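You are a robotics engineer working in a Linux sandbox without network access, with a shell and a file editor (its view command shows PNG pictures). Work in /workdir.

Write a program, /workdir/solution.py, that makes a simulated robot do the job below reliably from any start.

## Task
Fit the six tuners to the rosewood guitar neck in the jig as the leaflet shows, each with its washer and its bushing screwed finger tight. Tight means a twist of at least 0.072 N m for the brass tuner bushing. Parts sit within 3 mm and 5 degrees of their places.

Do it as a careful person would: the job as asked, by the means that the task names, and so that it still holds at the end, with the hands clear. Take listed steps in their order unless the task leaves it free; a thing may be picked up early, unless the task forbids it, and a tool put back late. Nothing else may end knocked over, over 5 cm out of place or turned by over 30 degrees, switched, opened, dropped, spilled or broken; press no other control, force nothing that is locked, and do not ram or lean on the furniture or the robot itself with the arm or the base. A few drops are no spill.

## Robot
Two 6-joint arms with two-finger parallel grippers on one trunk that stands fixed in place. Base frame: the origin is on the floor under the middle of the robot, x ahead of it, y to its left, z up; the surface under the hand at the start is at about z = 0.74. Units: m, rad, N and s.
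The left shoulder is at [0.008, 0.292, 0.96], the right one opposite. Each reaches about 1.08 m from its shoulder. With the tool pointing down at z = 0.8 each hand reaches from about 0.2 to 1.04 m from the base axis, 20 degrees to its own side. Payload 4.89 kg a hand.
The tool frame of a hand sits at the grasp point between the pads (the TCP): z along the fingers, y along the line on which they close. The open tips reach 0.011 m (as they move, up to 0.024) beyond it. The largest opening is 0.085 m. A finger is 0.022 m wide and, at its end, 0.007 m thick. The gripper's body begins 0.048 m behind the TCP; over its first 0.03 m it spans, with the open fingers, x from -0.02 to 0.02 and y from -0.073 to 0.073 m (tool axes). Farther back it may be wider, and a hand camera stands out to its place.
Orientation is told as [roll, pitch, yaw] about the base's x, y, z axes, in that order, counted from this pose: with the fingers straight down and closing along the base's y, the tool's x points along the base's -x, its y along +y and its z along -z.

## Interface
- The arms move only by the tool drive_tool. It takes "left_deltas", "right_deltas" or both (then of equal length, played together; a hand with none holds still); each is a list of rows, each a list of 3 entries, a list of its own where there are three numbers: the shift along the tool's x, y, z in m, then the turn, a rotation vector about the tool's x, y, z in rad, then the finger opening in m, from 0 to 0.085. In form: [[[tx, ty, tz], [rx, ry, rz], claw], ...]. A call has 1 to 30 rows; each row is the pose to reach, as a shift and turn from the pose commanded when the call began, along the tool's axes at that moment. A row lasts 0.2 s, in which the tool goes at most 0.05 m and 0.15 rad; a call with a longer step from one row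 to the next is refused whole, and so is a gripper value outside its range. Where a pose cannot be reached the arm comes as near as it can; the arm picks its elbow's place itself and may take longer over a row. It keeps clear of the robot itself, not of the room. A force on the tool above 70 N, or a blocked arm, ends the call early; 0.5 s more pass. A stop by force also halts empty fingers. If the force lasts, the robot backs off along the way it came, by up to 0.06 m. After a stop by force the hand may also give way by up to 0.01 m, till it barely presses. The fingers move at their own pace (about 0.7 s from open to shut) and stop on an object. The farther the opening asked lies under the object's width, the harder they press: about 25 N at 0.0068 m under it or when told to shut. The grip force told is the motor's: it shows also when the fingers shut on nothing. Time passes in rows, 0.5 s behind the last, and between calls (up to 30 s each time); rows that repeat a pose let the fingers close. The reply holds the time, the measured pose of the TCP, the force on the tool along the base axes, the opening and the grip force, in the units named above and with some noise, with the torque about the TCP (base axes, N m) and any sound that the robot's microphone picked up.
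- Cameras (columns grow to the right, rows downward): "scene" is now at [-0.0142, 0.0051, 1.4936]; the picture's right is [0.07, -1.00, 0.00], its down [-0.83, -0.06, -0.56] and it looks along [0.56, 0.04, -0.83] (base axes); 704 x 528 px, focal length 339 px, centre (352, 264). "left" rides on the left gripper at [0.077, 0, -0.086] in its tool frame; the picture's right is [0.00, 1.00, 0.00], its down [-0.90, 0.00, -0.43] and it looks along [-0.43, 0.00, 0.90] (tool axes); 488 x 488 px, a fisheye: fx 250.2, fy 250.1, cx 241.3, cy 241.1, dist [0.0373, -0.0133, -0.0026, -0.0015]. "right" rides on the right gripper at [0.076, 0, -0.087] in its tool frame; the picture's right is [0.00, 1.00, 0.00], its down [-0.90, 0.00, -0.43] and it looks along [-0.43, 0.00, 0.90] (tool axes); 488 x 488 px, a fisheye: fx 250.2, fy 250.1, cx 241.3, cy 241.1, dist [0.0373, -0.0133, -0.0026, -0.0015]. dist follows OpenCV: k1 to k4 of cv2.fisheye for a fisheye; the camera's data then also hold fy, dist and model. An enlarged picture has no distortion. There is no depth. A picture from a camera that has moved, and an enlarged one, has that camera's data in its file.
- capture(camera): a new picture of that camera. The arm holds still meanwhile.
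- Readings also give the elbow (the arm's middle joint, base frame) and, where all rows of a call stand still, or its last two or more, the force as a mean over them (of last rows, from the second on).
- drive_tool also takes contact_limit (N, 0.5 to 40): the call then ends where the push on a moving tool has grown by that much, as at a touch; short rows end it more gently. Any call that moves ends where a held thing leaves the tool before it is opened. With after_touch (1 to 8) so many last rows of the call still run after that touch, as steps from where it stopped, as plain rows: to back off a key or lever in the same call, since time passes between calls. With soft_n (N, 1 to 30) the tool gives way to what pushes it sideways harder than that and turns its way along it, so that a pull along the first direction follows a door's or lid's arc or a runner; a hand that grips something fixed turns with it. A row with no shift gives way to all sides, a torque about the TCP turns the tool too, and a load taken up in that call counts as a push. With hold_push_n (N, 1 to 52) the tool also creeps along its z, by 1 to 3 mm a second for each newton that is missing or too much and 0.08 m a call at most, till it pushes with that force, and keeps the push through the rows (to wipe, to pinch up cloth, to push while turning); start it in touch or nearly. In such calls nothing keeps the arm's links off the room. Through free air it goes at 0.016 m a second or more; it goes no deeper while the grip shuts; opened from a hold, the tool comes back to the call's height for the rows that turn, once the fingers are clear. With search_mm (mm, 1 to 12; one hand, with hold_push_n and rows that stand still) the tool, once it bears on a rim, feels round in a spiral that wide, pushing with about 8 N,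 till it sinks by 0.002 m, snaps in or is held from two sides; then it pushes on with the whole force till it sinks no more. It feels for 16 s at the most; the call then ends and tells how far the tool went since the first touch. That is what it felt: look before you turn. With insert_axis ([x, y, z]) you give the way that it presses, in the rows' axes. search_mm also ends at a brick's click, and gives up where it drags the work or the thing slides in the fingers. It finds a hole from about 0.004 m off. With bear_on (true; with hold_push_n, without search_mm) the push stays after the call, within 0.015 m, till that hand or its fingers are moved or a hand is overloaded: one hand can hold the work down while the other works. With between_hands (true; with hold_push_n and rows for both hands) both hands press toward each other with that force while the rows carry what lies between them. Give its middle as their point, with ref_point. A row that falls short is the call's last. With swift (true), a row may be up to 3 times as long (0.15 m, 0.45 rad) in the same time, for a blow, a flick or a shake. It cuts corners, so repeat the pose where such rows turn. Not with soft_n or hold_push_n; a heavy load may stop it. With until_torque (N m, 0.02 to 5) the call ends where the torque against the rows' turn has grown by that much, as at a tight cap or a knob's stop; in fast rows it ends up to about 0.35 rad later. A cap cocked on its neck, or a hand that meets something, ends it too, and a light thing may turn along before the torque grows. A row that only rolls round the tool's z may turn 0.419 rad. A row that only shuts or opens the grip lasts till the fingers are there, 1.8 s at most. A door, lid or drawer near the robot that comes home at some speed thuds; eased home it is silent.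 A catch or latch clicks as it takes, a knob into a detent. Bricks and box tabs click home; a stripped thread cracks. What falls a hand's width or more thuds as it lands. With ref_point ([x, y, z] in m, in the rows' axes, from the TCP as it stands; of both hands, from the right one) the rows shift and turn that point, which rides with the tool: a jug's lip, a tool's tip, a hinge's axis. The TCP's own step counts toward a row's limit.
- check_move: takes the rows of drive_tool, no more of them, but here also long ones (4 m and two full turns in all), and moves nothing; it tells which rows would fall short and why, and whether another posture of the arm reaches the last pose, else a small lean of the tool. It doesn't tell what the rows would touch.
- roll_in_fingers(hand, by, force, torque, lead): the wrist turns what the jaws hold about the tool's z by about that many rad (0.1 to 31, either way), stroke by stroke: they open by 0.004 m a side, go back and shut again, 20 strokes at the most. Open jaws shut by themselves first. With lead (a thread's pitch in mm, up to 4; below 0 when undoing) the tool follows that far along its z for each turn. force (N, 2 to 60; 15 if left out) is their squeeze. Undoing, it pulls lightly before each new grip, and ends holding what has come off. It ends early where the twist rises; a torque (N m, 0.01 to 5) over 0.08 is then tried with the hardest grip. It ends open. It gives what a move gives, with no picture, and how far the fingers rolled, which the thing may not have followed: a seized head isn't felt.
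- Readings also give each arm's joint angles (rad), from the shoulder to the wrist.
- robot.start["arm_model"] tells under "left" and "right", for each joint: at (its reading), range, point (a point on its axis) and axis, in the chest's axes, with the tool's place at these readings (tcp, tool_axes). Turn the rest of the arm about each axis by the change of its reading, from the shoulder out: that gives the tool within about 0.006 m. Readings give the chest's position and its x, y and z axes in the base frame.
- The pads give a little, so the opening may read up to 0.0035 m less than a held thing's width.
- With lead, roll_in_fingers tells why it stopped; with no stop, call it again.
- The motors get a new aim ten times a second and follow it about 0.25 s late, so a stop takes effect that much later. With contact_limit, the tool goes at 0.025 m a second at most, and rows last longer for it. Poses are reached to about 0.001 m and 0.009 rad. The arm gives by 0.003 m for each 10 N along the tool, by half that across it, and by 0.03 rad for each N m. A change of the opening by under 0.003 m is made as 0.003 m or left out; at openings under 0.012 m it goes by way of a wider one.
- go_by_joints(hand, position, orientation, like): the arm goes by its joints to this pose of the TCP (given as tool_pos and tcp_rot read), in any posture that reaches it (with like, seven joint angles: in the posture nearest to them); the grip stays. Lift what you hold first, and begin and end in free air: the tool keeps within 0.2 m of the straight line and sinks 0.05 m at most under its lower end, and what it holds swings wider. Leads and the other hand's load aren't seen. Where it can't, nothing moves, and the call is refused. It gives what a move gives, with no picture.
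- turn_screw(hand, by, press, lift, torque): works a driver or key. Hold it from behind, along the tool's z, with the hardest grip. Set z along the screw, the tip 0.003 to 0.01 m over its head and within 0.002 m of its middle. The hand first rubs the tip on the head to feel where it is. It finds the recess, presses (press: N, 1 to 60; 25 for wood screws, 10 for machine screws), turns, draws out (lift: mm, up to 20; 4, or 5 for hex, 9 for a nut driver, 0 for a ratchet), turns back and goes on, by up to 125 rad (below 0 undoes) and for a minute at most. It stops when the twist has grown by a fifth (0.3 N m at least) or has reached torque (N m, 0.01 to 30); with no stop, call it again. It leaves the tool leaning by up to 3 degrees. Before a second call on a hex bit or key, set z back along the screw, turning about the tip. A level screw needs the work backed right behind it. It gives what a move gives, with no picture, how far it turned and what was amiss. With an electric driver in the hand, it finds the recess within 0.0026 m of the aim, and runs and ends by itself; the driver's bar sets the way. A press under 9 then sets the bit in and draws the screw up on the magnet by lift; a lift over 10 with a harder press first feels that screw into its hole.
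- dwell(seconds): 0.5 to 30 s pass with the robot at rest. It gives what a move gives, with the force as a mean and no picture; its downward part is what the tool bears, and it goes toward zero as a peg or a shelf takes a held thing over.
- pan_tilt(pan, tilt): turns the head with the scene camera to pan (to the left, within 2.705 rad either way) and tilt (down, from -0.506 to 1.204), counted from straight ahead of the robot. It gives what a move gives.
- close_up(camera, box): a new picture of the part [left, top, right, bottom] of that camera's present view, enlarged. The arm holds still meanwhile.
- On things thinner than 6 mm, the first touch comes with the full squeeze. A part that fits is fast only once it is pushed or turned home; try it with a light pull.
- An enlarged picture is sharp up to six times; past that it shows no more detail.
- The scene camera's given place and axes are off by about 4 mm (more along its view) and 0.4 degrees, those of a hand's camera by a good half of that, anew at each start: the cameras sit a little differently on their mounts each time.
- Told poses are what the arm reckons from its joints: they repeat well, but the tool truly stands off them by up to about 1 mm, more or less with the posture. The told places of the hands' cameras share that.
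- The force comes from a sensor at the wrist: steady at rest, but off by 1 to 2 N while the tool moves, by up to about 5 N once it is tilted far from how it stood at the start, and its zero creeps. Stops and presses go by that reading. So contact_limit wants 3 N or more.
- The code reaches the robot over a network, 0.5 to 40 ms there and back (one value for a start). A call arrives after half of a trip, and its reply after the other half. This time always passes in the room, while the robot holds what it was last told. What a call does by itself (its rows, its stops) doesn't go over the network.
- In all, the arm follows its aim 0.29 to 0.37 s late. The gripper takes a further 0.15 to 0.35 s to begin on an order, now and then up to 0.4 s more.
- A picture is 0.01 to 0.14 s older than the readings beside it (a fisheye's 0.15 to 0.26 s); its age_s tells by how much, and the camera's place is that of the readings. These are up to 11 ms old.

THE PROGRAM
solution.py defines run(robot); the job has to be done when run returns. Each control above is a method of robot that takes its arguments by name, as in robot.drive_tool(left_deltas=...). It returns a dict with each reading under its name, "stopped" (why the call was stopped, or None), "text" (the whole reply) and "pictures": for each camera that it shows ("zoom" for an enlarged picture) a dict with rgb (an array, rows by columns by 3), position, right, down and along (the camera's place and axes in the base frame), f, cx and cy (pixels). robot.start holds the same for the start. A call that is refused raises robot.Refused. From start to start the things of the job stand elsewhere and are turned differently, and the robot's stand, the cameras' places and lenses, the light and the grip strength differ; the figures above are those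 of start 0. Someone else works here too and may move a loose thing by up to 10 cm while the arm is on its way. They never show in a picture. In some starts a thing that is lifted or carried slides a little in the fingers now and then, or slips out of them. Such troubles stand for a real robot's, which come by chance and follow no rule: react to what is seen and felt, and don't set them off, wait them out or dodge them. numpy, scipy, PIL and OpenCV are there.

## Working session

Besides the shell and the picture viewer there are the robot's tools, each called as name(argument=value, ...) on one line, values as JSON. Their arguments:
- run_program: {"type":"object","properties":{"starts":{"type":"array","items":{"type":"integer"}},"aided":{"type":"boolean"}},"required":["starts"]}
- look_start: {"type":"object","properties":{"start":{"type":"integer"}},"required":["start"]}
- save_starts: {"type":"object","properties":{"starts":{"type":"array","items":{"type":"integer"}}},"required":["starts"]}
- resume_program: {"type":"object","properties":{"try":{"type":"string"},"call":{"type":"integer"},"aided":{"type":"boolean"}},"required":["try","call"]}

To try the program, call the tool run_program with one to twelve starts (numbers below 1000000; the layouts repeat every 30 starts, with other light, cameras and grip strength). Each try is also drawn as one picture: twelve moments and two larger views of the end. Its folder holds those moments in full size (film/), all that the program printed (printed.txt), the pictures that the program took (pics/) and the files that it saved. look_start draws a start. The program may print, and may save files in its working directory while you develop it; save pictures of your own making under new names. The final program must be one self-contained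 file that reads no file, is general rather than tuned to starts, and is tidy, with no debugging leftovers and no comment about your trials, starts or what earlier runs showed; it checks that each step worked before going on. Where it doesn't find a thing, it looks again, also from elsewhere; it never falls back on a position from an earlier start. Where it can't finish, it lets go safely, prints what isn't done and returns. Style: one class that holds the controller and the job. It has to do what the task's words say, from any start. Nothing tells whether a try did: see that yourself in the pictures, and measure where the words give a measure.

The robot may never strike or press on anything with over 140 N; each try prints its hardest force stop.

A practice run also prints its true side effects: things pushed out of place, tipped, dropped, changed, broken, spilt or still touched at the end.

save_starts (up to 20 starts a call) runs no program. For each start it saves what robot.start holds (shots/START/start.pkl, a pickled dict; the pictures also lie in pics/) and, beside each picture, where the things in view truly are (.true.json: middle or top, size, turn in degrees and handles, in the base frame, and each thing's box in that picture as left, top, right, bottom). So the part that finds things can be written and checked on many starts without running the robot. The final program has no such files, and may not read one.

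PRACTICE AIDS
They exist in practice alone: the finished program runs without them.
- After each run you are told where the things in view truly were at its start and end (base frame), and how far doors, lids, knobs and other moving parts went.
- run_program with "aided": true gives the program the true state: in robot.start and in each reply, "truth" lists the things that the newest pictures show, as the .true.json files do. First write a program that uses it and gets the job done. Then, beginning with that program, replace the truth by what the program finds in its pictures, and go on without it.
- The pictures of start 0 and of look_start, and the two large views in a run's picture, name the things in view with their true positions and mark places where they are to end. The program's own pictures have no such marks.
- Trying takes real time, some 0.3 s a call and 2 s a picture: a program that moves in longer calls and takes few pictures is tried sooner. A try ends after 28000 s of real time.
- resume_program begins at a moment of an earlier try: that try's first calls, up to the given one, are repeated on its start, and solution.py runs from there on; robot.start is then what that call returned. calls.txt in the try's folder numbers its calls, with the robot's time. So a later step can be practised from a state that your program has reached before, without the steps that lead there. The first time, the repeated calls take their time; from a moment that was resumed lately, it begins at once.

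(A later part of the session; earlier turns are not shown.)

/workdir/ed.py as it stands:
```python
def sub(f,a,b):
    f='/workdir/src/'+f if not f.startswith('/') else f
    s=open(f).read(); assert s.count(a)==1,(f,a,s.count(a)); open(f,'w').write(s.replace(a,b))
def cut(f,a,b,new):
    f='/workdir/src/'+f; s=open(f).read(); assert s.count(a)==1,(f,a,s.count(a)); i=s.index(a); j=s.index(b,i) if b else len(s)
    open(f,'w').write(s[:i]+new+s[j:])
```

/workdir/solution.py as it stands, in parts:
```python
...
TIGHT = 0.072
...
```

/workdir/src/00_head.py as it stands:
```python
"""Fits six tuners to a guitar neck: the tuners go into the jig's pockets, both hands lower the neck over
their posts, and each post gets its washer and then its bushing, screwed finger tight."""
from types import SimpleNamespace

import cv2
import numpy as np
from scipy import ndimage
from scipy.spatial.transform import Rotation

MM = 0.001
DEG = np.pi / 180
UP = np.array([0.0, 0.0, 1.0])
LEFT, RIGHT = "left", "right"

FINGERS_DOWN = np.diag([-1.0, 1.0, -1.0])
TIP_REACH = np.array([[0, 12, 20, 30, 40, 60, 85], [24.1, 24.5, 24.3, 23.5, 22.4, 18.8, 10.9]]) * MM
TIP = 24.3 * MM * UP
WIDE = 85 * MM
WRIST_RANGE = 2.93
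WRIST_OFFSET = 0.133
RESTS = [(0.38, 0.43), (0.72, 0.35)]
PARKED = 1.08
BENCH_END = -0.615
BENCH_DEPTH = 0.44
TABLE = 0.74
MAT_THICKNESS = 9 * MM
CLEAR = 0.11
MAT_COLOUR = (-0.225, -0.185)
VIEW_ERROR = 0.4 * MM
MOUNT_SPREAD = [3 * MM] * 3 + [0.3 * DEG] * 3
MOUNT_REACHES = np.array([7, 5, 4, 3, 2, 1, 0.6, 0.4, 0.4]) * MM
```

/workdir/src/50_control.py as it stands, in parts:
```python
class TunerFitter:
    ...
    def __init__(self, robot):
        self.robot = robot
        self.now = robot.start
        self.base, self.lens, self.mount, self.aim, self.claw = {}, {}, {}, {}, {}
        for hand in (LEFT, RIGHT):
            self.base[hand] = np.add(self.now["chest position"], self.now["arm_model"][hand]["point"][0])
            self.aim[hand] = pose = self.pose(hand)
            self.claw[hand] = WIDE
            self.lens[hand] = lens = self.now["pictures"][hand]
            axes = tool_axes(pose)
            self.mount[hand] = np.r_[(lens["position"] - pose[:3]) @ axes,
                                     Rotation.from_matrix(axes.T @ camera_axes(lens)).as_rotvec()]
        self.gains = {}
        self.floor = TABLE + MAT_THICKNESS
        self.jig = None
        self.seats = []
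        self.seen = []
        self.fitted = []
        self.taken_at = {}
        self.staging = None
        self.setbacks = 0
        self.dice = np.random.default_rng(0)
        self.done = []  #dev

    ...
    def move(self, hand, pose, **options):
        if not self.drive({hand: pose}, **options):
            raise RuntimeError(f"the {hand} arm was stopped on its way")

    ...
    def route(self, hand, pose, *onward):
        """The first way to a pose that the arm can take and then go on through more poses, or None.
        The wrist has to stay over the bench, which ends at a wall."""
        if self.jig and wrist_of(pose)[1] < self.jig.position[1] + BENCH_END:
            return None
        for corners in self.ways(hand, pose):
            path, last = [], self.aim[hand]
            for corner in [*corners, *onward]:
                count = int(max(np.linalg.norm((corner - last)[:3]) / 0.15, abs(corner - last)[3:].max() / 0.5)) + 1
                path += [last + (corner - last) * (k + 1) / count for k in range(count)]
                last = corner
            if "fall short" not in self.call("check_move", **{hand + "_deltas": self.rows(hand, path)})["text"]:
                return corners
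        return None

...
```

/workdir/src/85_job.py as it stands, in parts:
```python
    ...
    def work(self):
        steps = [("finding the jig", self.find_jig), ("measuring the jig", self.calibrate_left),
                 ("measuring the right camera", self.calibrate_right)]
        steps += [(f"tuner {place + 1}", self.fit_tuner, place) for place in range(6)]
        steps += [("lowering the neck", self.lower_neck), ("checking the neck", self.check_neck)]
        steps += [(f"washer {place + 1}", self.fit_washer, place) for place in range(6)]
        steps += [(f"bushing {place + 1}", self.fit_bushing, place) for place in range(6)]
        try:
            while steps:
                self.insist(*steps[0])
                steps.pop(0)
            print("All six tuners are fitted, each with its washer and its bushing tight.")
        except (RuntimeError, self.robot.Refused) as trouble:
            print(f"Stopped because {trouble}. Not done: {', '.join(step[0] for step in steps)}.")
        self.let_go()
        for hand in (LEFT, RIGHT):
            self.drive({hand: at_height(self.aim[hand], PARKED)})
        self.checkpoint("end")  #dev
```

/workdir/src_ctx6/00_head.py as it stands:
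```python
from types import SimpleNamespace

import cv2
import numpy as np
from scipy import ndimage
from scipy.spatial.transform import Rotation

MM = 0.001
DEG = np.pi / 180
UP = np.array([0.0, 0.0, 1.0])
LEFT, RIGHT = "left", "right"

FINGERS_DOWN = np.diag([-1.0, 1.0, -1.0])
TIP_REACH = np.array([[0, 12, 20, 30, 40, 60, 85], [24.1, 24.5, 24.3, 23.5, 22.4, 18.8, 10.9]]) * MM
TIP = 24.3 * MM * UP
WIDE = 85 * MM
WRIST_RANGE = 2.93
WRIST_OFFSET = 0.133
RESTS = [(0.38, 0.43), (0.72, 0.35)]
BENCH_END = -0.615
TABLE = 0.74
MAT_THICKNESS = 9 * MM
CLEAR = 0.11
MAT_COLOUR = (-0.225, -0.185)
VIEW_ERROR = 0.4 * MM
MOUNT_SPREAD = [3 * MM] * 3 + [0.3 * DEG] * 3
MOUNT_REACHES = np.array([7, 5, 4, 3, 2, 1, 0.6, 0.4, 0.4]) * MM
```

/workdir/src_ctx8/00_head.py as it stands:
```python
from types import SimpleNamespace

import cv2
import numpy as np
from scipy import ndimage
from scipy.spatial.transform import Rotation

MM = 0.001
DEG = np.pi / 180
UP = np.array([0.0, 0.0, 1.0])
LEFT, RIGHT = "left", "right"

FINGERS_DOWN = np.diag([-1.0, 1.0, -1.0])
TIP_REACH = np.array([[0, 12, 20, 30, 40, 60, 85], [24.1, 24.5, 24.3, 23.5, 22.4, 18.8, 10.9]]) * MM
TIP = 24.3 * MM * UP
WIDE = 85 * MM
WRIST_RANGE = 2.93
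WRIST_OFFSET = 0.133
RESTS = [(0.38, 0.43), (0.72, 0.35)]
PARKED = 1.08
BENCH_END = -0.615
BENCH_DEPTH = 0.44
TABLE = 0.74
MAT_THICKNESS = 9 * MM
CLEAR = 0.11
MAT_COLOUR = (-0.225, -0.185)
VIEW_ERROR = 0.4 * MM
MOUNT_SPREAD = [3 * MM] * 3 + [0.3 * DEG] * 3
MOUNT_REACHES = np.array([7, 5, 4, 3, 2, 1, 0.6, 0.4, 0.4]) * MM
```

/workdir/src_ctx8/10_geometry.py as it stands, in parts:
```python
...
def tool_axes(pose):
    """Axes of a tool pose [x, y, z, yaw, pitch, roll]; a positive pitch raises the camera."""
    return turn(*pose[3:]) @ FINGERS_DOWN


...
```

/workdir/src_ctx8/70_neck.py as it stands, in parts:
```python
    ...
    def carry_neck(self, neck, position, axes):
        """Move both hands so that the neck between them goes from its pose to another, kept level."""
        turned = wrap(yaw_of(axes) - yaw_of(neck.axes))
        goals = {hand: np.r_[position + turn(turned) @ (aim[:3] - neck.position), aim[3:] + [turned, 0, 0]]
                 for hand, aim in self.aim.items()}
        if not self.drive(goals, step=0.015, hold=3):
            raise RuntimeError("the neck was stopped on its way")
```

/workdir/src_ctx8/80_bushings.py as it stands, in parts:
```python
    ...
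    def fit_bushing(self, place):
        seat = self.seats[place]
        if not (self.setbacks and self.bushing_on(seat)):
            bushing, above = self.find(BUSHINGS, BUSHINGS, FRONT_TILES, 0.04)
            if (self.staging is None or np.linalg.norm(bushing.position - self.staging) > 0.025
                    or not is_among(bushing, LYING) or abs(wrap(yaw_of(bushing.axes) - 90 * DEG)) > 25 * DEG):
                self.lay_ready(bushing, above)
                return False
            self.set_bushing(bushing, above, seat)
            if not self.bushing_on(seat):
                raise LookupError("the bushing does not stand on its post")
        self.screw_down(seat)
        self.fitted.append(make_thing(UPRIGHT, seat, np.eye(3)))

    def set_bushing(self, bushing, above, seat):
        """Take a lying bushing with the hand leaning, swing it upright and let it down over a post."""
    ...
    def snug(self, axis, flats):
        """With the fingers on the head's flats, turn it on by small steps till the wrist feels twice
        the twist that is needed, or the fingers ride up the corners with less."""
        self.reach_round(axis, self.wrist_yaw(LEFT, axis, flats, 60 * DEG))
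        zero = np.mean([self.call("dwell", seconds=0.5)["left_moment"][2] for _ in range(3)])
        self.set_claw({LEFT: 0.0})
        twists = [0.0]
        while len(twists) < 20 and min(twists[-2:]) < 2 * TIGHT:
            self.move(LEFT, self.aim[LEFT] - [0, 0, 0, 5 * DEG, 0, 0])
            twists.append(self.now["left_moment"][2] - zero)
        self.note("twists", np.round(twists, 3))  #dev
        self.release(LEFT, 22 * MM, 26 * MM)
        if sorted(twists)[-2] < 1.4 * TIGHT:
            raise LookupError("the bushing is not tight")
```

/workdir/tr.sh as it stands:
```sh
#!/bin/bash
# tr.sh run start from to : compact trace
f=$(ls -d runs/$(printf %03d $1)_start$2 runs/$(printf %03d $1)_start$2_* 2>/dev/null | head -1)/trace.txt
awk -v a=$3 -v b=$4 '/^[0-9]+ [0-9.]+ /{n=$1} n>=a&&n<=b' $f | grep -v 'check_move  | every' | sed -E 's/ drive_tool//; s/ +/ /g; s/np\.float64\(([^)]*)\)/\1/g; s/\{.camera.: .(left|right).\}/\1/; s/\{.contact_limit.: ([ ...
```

View /workdir/v/a.png

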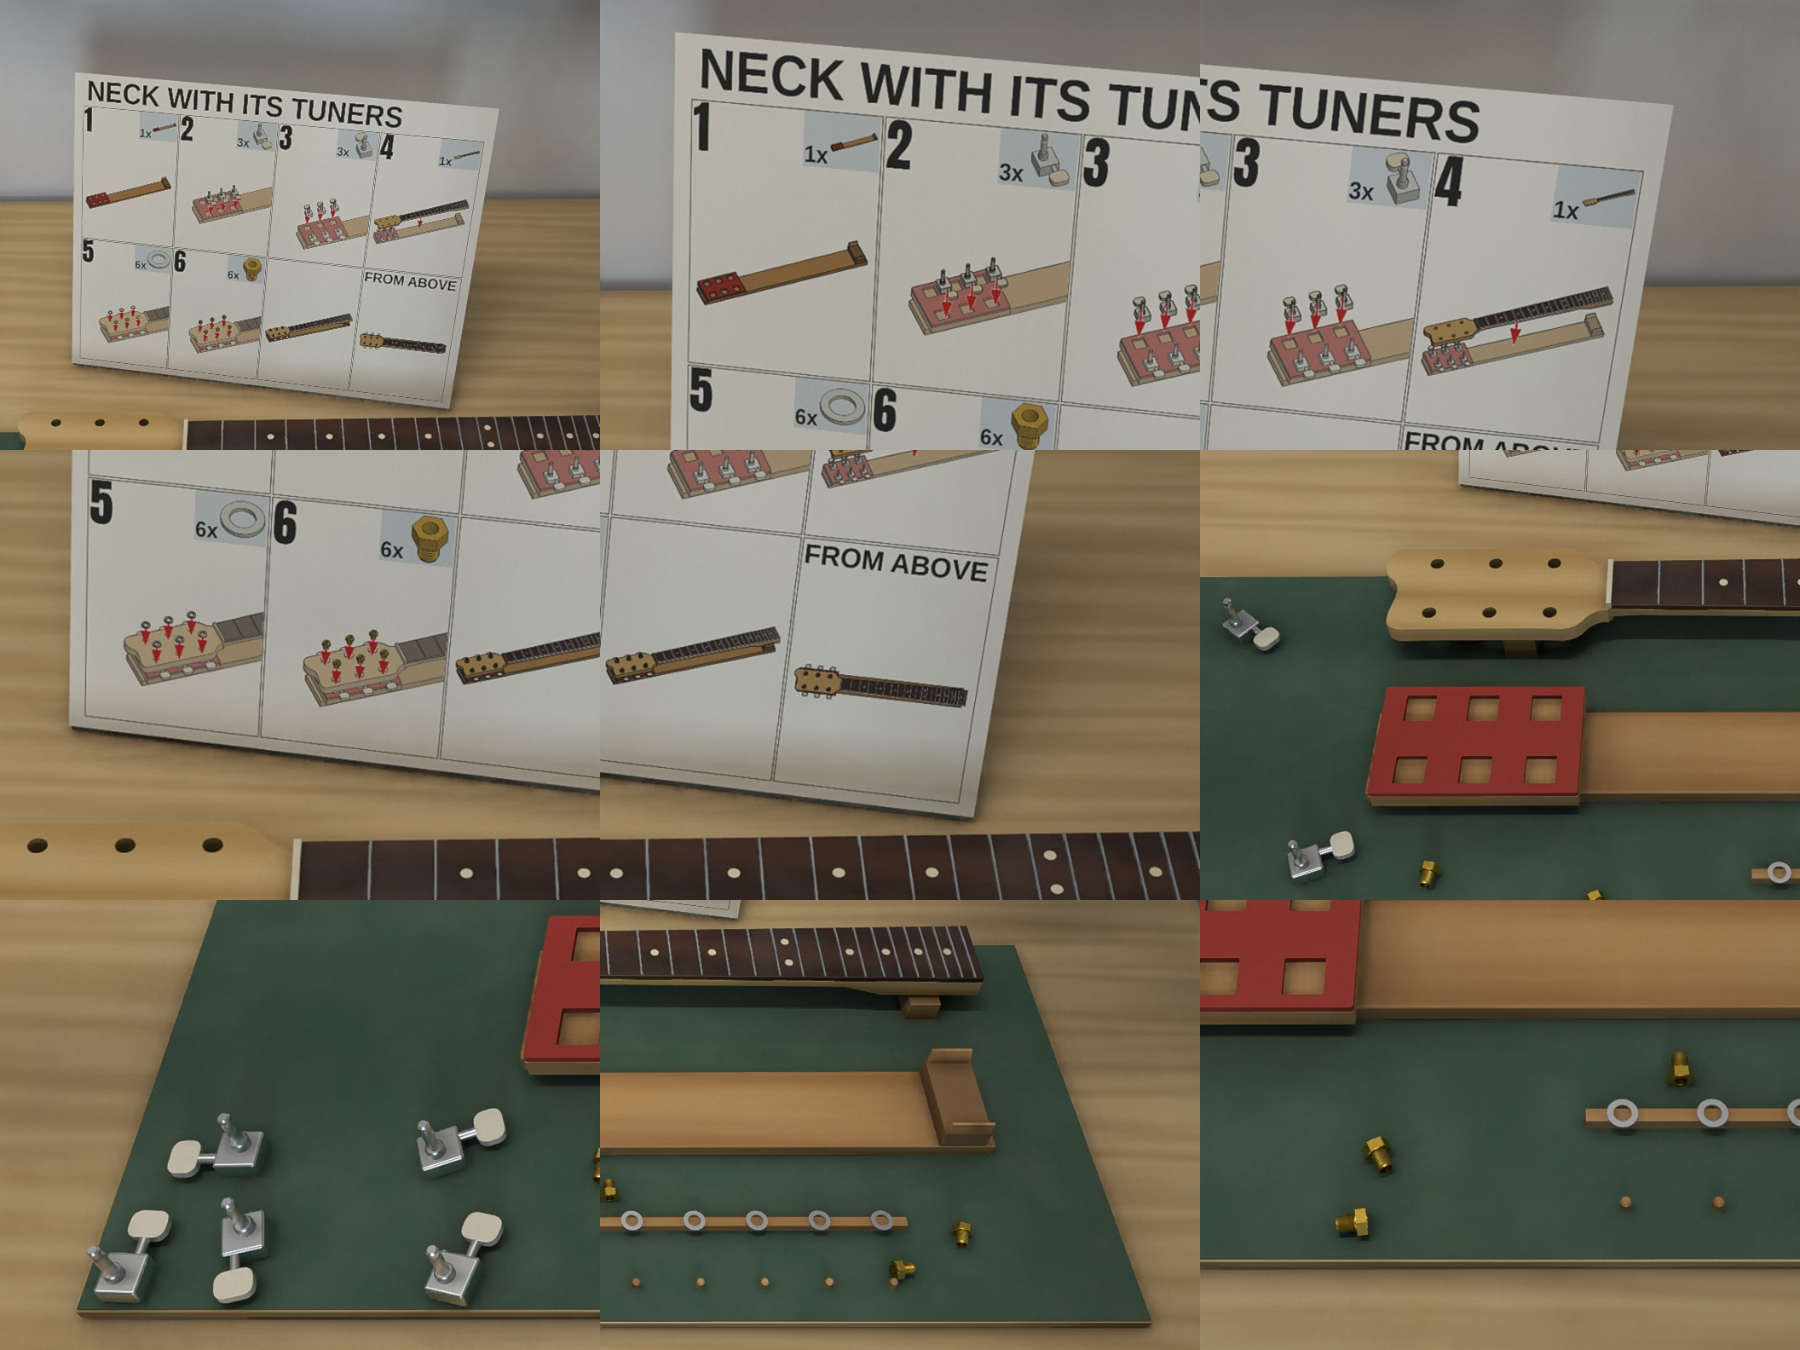

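```bash
cd /workdir && grep -h "TROUBLE the .* stopped" -B1 runs/03[56]_start*/trace.txt | grep -v TROUBLE | grep -v '^--' | sed -E 's/.*\| //' | cut -c1-140 | sort | uniq -c
python3 - <<'EOF'
from ed import *
sub('50_control.py','''            raise RuntimeError(f"the {hand} arm was stopped on its way")''','''            raise RuntimeError(f"the {hand} arm was stopped ({self.now['stopped'] or 'it fell short'})")''')
sub('70_neck.py','''            raise RuntimeError("the neck was stopped on its way")''','''            raise RuntimeError(f"the neck was stopped ({self.now['stopped'] or 'an arm fell short'})")''')
sub('50_control.py','''        self.fitted = []
''','''        self.fitted = []
        self.twists = []
''')
sub('80_bushings.py','''        if sorted(twists)[-2] < 1.4 * TIGHT:
            raise LookupError("the bushing is not tight")
''','''        twist = sorted(twists)[-2]
        if twist < 1.4 * TIGHT:
            raise LookupError("the bushing is not tight")
        self.twists.append(twist)
''')
sub('85_job.py','''            print("All six tuners are fitted, each with its washer and its bushing tight.")
''','''            print(f"All six tuners are fitted with their washers; each bushing took {min(self.twists):.2f} N m or more.")
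''')
EOF
python3 build.py final && python3 lint.py; awk 'length>120' solution.py; grep -n "stopped" solution.py
```

```text
      1 
      1 left hand out of reach, approached as far as the arm can: row 11 (row 11: the arm would meet the robot's body; short by 0.001 m and 0.122 ra
      1 stopped in row 11 (left hand): the held thing left the tool; the commanded pose is now the measured one
      1 stopped in row 18 (left hand): the held thing left the tool; the commanded pose is now the measured one
      2 stopped in row 2 (left hand): the held thing left the tool; the commanded pose is now the measured one
      1 stopped in row 4 (left hand): the held thing left the tool; the commanded pose is now the measured one
      3 stopped in row 5 (left hand): the held thing left the tool; the commanded pose is now the measured one
      1 stopped in row 6 (right hand): the held thing left the tool; the commanded pose is now the measured one
      1 stopped in row 8 (left hand): the held thing left the tool; the commanded pose is now the measured one
      1 stopped in row 9 (left hand): the held thing left the tool; the commanded pose is now the measured one
1418 lines
unused: []
long: [1409]
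            print(f"All six tuners are fitted with their washers; each bushing took {min(self.twists):.2f} N m or more.")
602:        """Take the hands to their goal poses along straight lines; False if something stopped them."""
611:            stopped = reply["stopped"]
615:                self.aim[hand] = start + np.clip(got, 0, 1) * way if stopped else path[-1]
618:                    self.aim[hand], stopped = pose, True
619:            if stopped:
625:            raise RuntimeError(f"the {hand} arm was stopped ({self.now['stopped'] or 'it fell short'})")
1199:            raise RuntimeError(f"the neck was stopped ({self.now['stopped'] or 'an arm fell short'})")
1332:        """Turn a bushing in the fingers, stroke by stroke; True if its twist stopped them."""
1336:        return "twist" in (reply["stopped"] or "")
```

```bash
cd /workdir && python3 - <<'EOF'
from ed import *
sub('85_job.py','''f"All six tuners are fitted with their washers; each bushing took {min(self.twists):.2f} N m or more."''','''f"All six tuners are fitted with washer and bushing; the least twist is {min(self.twists):.2f} N m."''')
EOF
python3 build.py final && python3 lint.py; grep -l "drive_tool.*would meet the robot's body" runs/03[3-6]_start*/trace.txt; grep -n "drive_tool.*out of reach" runs/03[56]_start*/trace.txt | cut -c1-330
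```

```text
1418 lines
unused: []
long: []
runs/033_start26/trace.txt
runs/033_start28/trace.txt
runs/035_start148/trace.txt
runs/035_start148/trace.txt:1283:866 974.7 drive_tool  l [ 382.1  322.5  859.4 -856.  -483.     2. ] w18.8 g0.0 F[-0.6, 0.0, 0.3] M[0.05, -0.07, 0.01] | left hand out of reach, approached as far as the arm can: row 11 (row 11: the arm would meet the robot's body; short by 0.001 m and 0.122 rad)
runs/036_start161/trace.txt:1840:1304 1793.8 drive_tool  l [  308.6  -304.2   851.2 -2370.    300.      3. ] w14.4 g28.5 F[0.1, 0.2, 0.1] M[-0.04, 0.04, -0.03] | left hand out of reach, approached as far as the arm can: row 3 (row 3: the arm would meet the other arm; short by 0.008 m and 0.0 rad)
runs/036_start161/trace.txt:1846:1310 1808.2 drive_tool  l [  308.6  -304.1   851.1 -2370.    300.      3. ] w24.1 g0.0 F[-0.5, 0.3, 0.7] M[-0.07, -0.03, -0.07] | left hand out of reach, approached as far as the arm can: row 5 (row 5: the arm would meet the other arm; short by 0.008 m and 0.0 rad)
```

```bash
cd /workdir && ./tr.sh 35 148 850 900 260 | grep -v "^ fit"; grep -h "drive_tool.*would meet the robot's body" runs/033_start2[68]/trace.txt | cut -c1-300
```

```text
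850 956.4 l [ 386.9 326. 770.1 1564. 1260. -10. ] w19.2 g0.0 F[0.2, 2.7, -0.7] M[0.05, 0.04, -0.07] 
851 957.5 l [ 386.5 325.4 799.7 1567. 1257. -8. ] w19.2 g0.0 F[-0.2, 0.5, 0.4] M[0.08, 0.03, 0.03] 
== checkpoint 851 ('fit_bushing', (0,))
854 958.7 l [ 386.7 325.5 860.1 1565. 1255. -10. ] w19.2 g0.0 F[-0.1, 0.4, 0.3] M[0.06, 0.05, 0.02] 
855 963.4 l [ 441. 287.5 860.2 -169. 241. 1. ] w19.2 g0.0 F[-0.1, 0.0, -0.2] M[0.0, -0.01, 0.01] 
856 964.5 l [ 446.5 282.8 860.3 -349. 138. 0. ] w19.2 g0.1 F[-0.3, 0.0, -0.2] M[0.01, -0.03, 0.01] 
857 966.0 l [ 446.8 283. 850.1 -349. 138. -2. ] w18.8 g0.0 F[0.1, -0.3, -0.1] M[0.06, -0.01, 0.0] 
858 966.0 close_up left
>> close [('bushing', 0.97), ('tilted bushing', 0.96), ('upright bushing', 0.3), ('upended bushing', 0.28)]
860 967.2 l [ 446.7 282.9 859.4 -349. 138. 0. ] w19.2 g0.0 F[0.1, -0.4, -0.4] M[0.06, 0.03, 0.0] 
861 968.7 l [383.2 317. 859.7 1. 3. 0. ] w18.8 g0.0 F[-0.2, 0.2, 0.2] M[-0.02, -0.04, 0.0] 
862 970.4 l [382.7 316.9 804.5 0. 1. 2. ] w18.8 g0.1 F[-0.2, -0.2, 0.2] M[0.05, -0.03, 0.0] 
863 970.4 close_up left
>> fits [('bushing', 0.7, 0.94), ('tilted bushing', -0.8, 0.43)]
865 971.8 l [382.6 316.9 859.4 0. 0. 2. ] w19.2 g0.0 F[0.0, 0.1, -0.2] M[0.0, 0.0, 0.0] 
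866 974.7 l [ 382.1 322.5 859.4 -856. -483. 2. ] w18.8 g0.0 F[-0.6, 0.0, 0.3] M[0.05, -0.07, 0.01] | left hand out of reach, approached as far as the arm can: row 11 (row 11: the arm would meet the robot's body; short by 0.001 m and 0.122 rad)
>> TROUBLE the left arm was stopped on its way
== checkpoint 866 ('fit_bushing', (0,))
868 976.8 l [ 362.4 110.8 858.8 -874. 3. -2. ] w22.0 g0.0 F[0.0, 0.2, 0.3] M[-0.02, 0.0, 0.0] 
869 978.3 l [ 363.2 110.8 851.3 -874. 2. -4. ] w22.0 g0.1 F[-0.4, 0.3, 0.4] M[-0.03, -0.06, 0.01] 
870 978.3 close_up left
872 979.3 l [ 363.3 110.9 859.4 -874. 2. -4. ] w22.0 g0.1 F[-0.1, 0.0, 0.0] M[0.01, -0.03, 0.0] 
873 982.6 l [363.3 110.9 859.4 873. 4. 2. ] w22.0 g0.2 F[-0.2, -0.2, 0.3] M[0.04, -0.02, 0.0] 
874 984.1 l [363.3 110.6 851.5 873. 4. 2. ] w22.0 g0.0 F[-0.1, 0.0, 0.4] M[0.01, -0.03, 0.0] 
875 984.1 close_up left
>> head [0.0362 0.5783 7.0776] 31.154964323059975 0.024390243902439025
878 985.4 l [363.1 110.9 858.9 873. 4. 2. ] w22.0 g0.0 F[0.1, -0.1, -0.2] M[0.03, 0.01, 0.0] 
879 989.3 l [ 436.8 116.4 1028.4 -682. 145. 0. ] w22.0 g0.0 F[-0.2, -0.5, -0.5] M[0.09, -0.03, -0.02] 
880 989.3 close_up left
>> seen [('bushing', [0.226, -0.108, 0.749], 0.55), ('bushing', [0.239, -0.109, 0.749], 0.37), ('bass tuner', [0.386, 0.257, 0.749], 0.64), ('toppled tuner1', [0.181, 0.199, 0.749], 0.57), ('treble tuner', [0.18, 0.225, 0.749], 0.55)]
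883 992.5 l [ 247.1 -168.4 858.3 -1267. 143. 9. ] w22.0 g0.1 F[-0.1, -0.3, 0.0] M[0.03, -0.02, 0.01] 
884 994.0 l [ 246.9 -168.4 849.4 -1267. 142. 7. ] w22.0 g0.0 F[-0.1, 0.2, 0.6] M[-0.04, -0.02, 0.0] 
885 994.0 close_up left
>> close [('bushing', 0.97), ('bushing', 0.71), ('tilted bushing', 0.75), ('tilted bushing', 0.79), ('upright bushing', 0.2), ('upright bushing', 0.18), ('upended bushing', 0.25), ('upended bushing', 0.2)]
>> grasps left [(0.9, 180, 0, -5), (1.1, 90, 0, 0), (1.1, 180, 0, 0), (1.2, 15, 0, 0)]
889 995.6 l [ 246.8 -168.4 858.3 -1267. 142. 7. ] w22.0 g0.0 F[-0.2, 0.1, -0.1] M[0.01, -0.04, 0.0] 
890 999.5 l [ 446.9 283.6 978.3 -342. 138. 1. ] w22.0 g0.0 F[-0.2, -0.4, -0.2] M[0.06, -0.04, 0.0] 
891 999.5 close_up left
893 1002.7 l [ 217.5 -106.3 859.9 -113. 3. 0. ] w18.8 g0.1 F[-0.2, -0.1, -0.1] M[0.01, -0.02, 0.0] 
894 1004.4 l [ 218. -106.6 805.1 -113. 3. -1. ] w18.8 g0.1 F[0.3, -0.3, 0.3] M[0.06, 0.03, 0.01] 
895 1004.4 close_up left
>> fits [('bushing', 1.3, 0.93), ('tilted bushing', 2.1, 0.68)]
896 1005.6 l [ 218.9 -106.7 805.1 -105. 3. -2. ] w18.8 g0.1 F[-0.1, -0.2, -0.1] M[0.04, -0.01, 0.01] 
897 1008.5 CL3.0 l [ 218.4 -107. 774.5 -105. 3. -2. ] w18.8 g0.1 F[-0.4, -0.5, 0.5] M[0.08, -0.07, 0.0] 
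898 1010.0 l [ 218.3 -107. 774.5 -105. -5. -2. ] w13.6 g23.7 F[-0.6, -0.2, 0.3] M[0.04, -0.09, 0.0] 
899 1011.3 l [ 218.3 -107. 774.5 -105. -5. -2. ] w13.6 g23.6 F[-0.1, -0.2, 0.0] M[0.04, -0.04, 0.0] 
900 1012.8 l [ 218.1 -106.6 804.9 -105. -5. -2. ] w13.6 g24.2 F[-0.1, 0.0, -0.1] M[0.02, -0.01, -0.02] 
229 253.0 drive_tool  l [ 327.8  234.6  859.6 1717.   820.     5. ] w5.6 g35.2 F[0.4, 0.5, -1.2] M[-0.13, 0.03, 0.0] | left hand out of reach, approached as far as the arm can: row 15 (row 15: the arm would meet the robot's body; short by 0.011 m and 0.07 rad)
119 131.3 drive_tool  l [ 377.5  327.4  858.9 -426.  -349.     0. ] w4.8 g21.6 F[-0.3, 1.1, -0.4] M[-0.15, 0.0, -0.03] | left hand out of reach, approached as far as the arm can: row 2 (row 2: the arm would meet the robot's body; short by 0.005 m and 0.0 rad)
```

```bash
cd /workdir && grep -E "^86[3-6] " runs/035_start148/trace.txt | cut -c1-250; cp solution.py final_b.py; cat src/00_head.py src/10_geometry.py > solution.py; cat >> solution.py <<'EOF'
def rows(start, poses):
    axes = tool_axes(start)
    return [[((p[:3] - start[:3]) @ axes).tolist(), Rotation.from_matrix(axes.T @ tool_axes(p)).as_rotvec().tolist(), 0.019] for p in poses]
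def run(robot):
    import time
    now = robot.dwell(seconds=0.5)
    r, p, y = now["left_tcp_rot"]; a = np.array([*now["left_tool_pos"], y, p, r]); print(a)
    for yaw in (-1.2, -1.3, -1.39, -1.48, -1.57):
        b = np.array([0.3818, 0.326, 0.8594, yaw, -0.785, 0])
        for n in (3, 4, 6, 9, 16):
            t = robot.check_move(left_deltas=rows(a, [a + (b - a) * (k + 1) / n for k in range(n)]))["text"]
            print(yaw, n, t[:150].replace("\n", " "))
EOF
```

```text
863 970.4 close_up {'camera': 'left'}
864 970.4 check_move  | every row is in reach
865 971.8 drive_tool  l [382.6 316.9 859.4   0.    0.    2. ] w19.2 g0.0 F[0.0, 0.1, -0.2] M[0.0, 0.0, 0.0] | 
866 974.7 drive_tool  l [ 382.1  322.5  859.4 -856.  -483.     2. ] w18.8 g0.0 F[-0.6, 0.0, 0.3] M[0.05, -0.07, 0.01] | left hand out of reach, approached as far as the arm can: row 11 (row 11: the arm would meet the robot's body; short by 0.001 m an
```

resume_program(try="035_start148", call=865)

```text
start 148: the program ran to its end; ended at 973 s after 26 calls; force stops 0; side effects: none; picture: runs/038_start148/film.png
truly, at the start (base frame, m): rosewood guitar neck middle [0.514, -0.071, 0.783], turned -90.0 degrees; bass side tuner middle [0.449, 0.275, 0.768], turned 34.0 degrees; tuner washer middle [0.294, -0.05, 0.758], turned -90.0 degrees; bass side tuner middle [0.474, 0.384, 0.768], turned -19.0 degrees; tuner washer middle [0.294, -0.094, 0.758], turned -90.0 degrees; bass side tuner middle [0.353, 0.328, 0.768], turned 163.0 degrees; tuner washer middle [0.294, -0.138, 0.758], turned -90.0 degrees; treble side tuner middle [0.256, 0.272, 0.768], turned -85.0 degrees; tuner washer middle [0.294, -0.182, 0.758], turned -90.0 degrees; treble side tuner middle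 [0.236, 0.337, 0.768], turned -173.0 degrees; tuner washer middle [0.294, -0.226, 0.758], turned -90.0 degrees; treble side tuner middle [0.526, 0.313, 0.768], turned -62.0 degrees; tuner washer middle [0.294, -0.27, 0.758], turned -90.0 degrees; brass tuner bushing middle [0.258, 0.08, 0.755], turned 4.0 degrees; brass tuner bushing middle [0.294, 0.089, 0.755], turned 35.0 degrees; brass tuner bushing middle [0.228, -0.107, 0.755], turned -3.0 degrees
truly, at the end (base frame, m): rosewood guitar neck middle [0.387, -0.071, 0.792], turned -90.0 degrees; bass side tuner middle [0.35, 0.196, 0.792], turned -90.0 degrees; tuner washer middle [0.41, 0.199, 0.799], turned -32.0 degrees; bass side tuner middle [0.35, 0.152, 0.792], turned -90.0 degrees; tuner washer middle [0.41, 0.155, 0.799], turned -36.0 degrees; bass side tuner middle [0.351, 0.107, 0.792], turned -90.0 degrees; tuner washer middle [0.411, 0.111, 0.799], turned -42.0 degrees; treble side tuner middle [0.423, 0.152, 0.792], turned -90.0 degrees; tuner washer middle [0.362, 0.199, 0.799], turned -36.0 degrees; treble side tuner middle [0.424, 0.195, 0.792], turned -90.0 degrees; tuner washer middle [0.363, 0.155, 0.799], turned -40.0 degrees; treble side tuner middle [0.423, 0.108, 0.792], turned -90.0 degrees; tuner washer middle [0.362, 0.111, 0.799], turned -45.0 degrees; brass tuner bushing middle [0.258, 0.08, 0.755], turned 4.0 degrees; brass tuner bushing middle [0.294, 0.089, 0.755], turned 38.0 degrees; brass tuner bushing middle [0.228, -0.107, 0.755], turned -3.0 degrees
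 the arm would meet the robot's body; short by 0.001 m and 0.209 rad; another posture of the arm reaches t
-1.2 4 left hand would fall short: row 3, 4 (row 3: the arm would meet the robot's body; short by 0.002 m and 0.349 rad; another posture of the arm reaches t
-1.2 6 left hand would fall short: row 4, 5, 6 (row 4: the arm would meet the robot's body; short by 0.001 m and 0.227 rad; another posture of the arm reache
-1.2 9 left hand would fall short: row 5, 6, 7, 8, 9 (row 5: the arm would meet the robot's body; short by 0.0 m and 0.07 rad; another posture of the arm rea
-1.2 16 left hand would fall short: row 9, 10, 11, 12, 13, 14, 15, 16 (row 9: the arm would meet the robot's body; short by 0.0 m and 0.07 rad; another postur
-1.3 3 left hand would fall short: row 2, 3 (row 2: the arm would meet the robot's body; short by 0.001 m and 0.175 rad; another posture of the arm reaches t
-1.3 4 left hand would fall short: row 3, 4 (row 3: the arm would meet the robot's body; short by 0.002 m and 0.332 rad; another posture of the arm reaches t
-1.3 6 left hand would fall short: row 4, 5, 6 (row 4: the arm would meet the robot's body; short by 0.001 m and 0.209 rad; another posture of the arm reache
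-1.3 9 left hand would fall short: row 6, 7, 8, 9 (row 6: the arm would meet the robot's body; short by 0.001 m and 0.209 rad; another posture of the arm rea
-1.3 16 left hand would fall short: row 10, 11, 12, 13, 14, 15, 16 (row 10: the arm would meet the robot's body; short by 0.001 m and 0.14 rad; another postur
-1.39 3 left hand would fall short: row 2 (row 2: the arm would meet the robot's body; short by 0.001 m and 0.087 rad; another posture of the arm reaches the 
-1.39 4 every row is in reach
-1.39 6 left hand would fall short: row 4, 5 (row 4: the arm would meet the robot's body; short by 0.001 m and 0.122 rad; another posture of the arm reaches t
-1.39 9 left hand would fall short: row 6, 7, 8 (row 6: the arm would meet the robot's body; short by 0.001 m and 0.14 rad; another posture of the arm reaches
-1.39 16 left hand would fall short: row 10, 11, 12, 13, 14 (row 10: the arm would meet the robot's body; short by 0.0 m and 0.07 rad; another posture of the a
-1.48 3 every row is in reach
-1.48 4 every row is in reach
-1.48 6 every row is in reach
-1.48 9 every row is in reach
-1.48 16 every row is in reach
-1.57 3 every row is in reach
-1.57 4 every row is in reach
-1.57 6 every row is in reach
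-1.57 9 every row is in reach
-1.57 16 every row is in reach
```

```bash
cd /workdir && python3 - <<'EOF'
from ed import *
cut('50_control.py','''            path, last = [], self.aim[hand]
''','''            if "fall short" not in''','''            stops = np.array([self.aim[hand], *corners, *onward])
            legs = np.diff(stops, axis=0)
            lengths = np.maximum(np.linalg.norm(legs[:, :3], axis=1) / 0.05, abs(legs[:, 3:]).max(1) / 0.15)
            counts = (lengths / max(lengths.sum() / (MOST_ROWS - len(legs)), 1)).astype(int) + 1
            path = [stop + leg * (k + 1) / count for stop, leg, count in zip(stops, legs, counts) for k in range(count)]
''')
sub('00_head.py','WRIST_RANGE = ','MOST_ROWS = 30\nWRIST_RANGE = ')
sub('80_bushings.py','''            self.set_bushing(bushing, above, seat)
''','''            self.staging = None
            self.set_bushing(bushing, above, seat)
''')
EOF
python3 build.py final && python3 lint.py; sed -n '/def route/,/def travel/p' solution.py; sed -n '/def fit_bushing/,/def set_bushing/p' solution.py
```

```text
1420 lines
unused: []
long: []
    def route(self, hand, pose, *onward):
        """The first way to a pose that the arm can take and then go on through more poses, or None.
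        The wrist has to stay over the bench, which ends at a wall."""
        if self.jig and wrist_of(pose)[1] < self.jig.position[1] + BENCH_END:
            return None
        for corners in self.ways(hand, pose):
            stops = np.array([self.aim[hand], *corners, *onward])
            legs = np.diff(stops, axis=0)
            lengths = np.maximum(np.linalg.norm(legs[:, :3], axis=1) / 0.05, abs(legs[:, 3:]).max(1) / 0.15)
            counts = (lengths / max(lengths.sum() / (MOST_ROWS - len(legs)), 1)).astype(int) + 1
            path = [stop + leg * (k + 1) / count for stop, leg, count in zip(stops, legs, counts) for k in range(count)]
            if "fall short" not in self.call("check_move", **{hand + "_deltas": self.rows(hand, path)})["text"]:
                return corners
        return None

    def travel(self, hand, pose, claw=None):
    def fit_bushing(self, place):
        seat = self.seats[place]
        if not (self.setbacks and self.bushing_on(seat)):
            bushing, above = self.find(BUSHINGS, BUSHINGS, FRONT_TILES, 0.04)
            if (self.staging is None or np.linalg.norm(bushing.position - self.staging) > 0.025
                    or not is_among(bushing, LYING) or abs(wrap(yaw_of(bushing.axes) - 90 * DEG)) > 25 * DEG):
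                self.lay_ready(bushing, above)
                return False
            self.staging = None
            self.set_bushing(bushing, above, seat)
            if not self.bushing_on(seat):
                raise LookupError("the bushing does not stand on its post")
        self.screw_down(seat)
        self.fitted.append(make_thing(UPRIGHT, seat, np.eye(3)))

    def set_bushing(self, bushing, above, seat):
```

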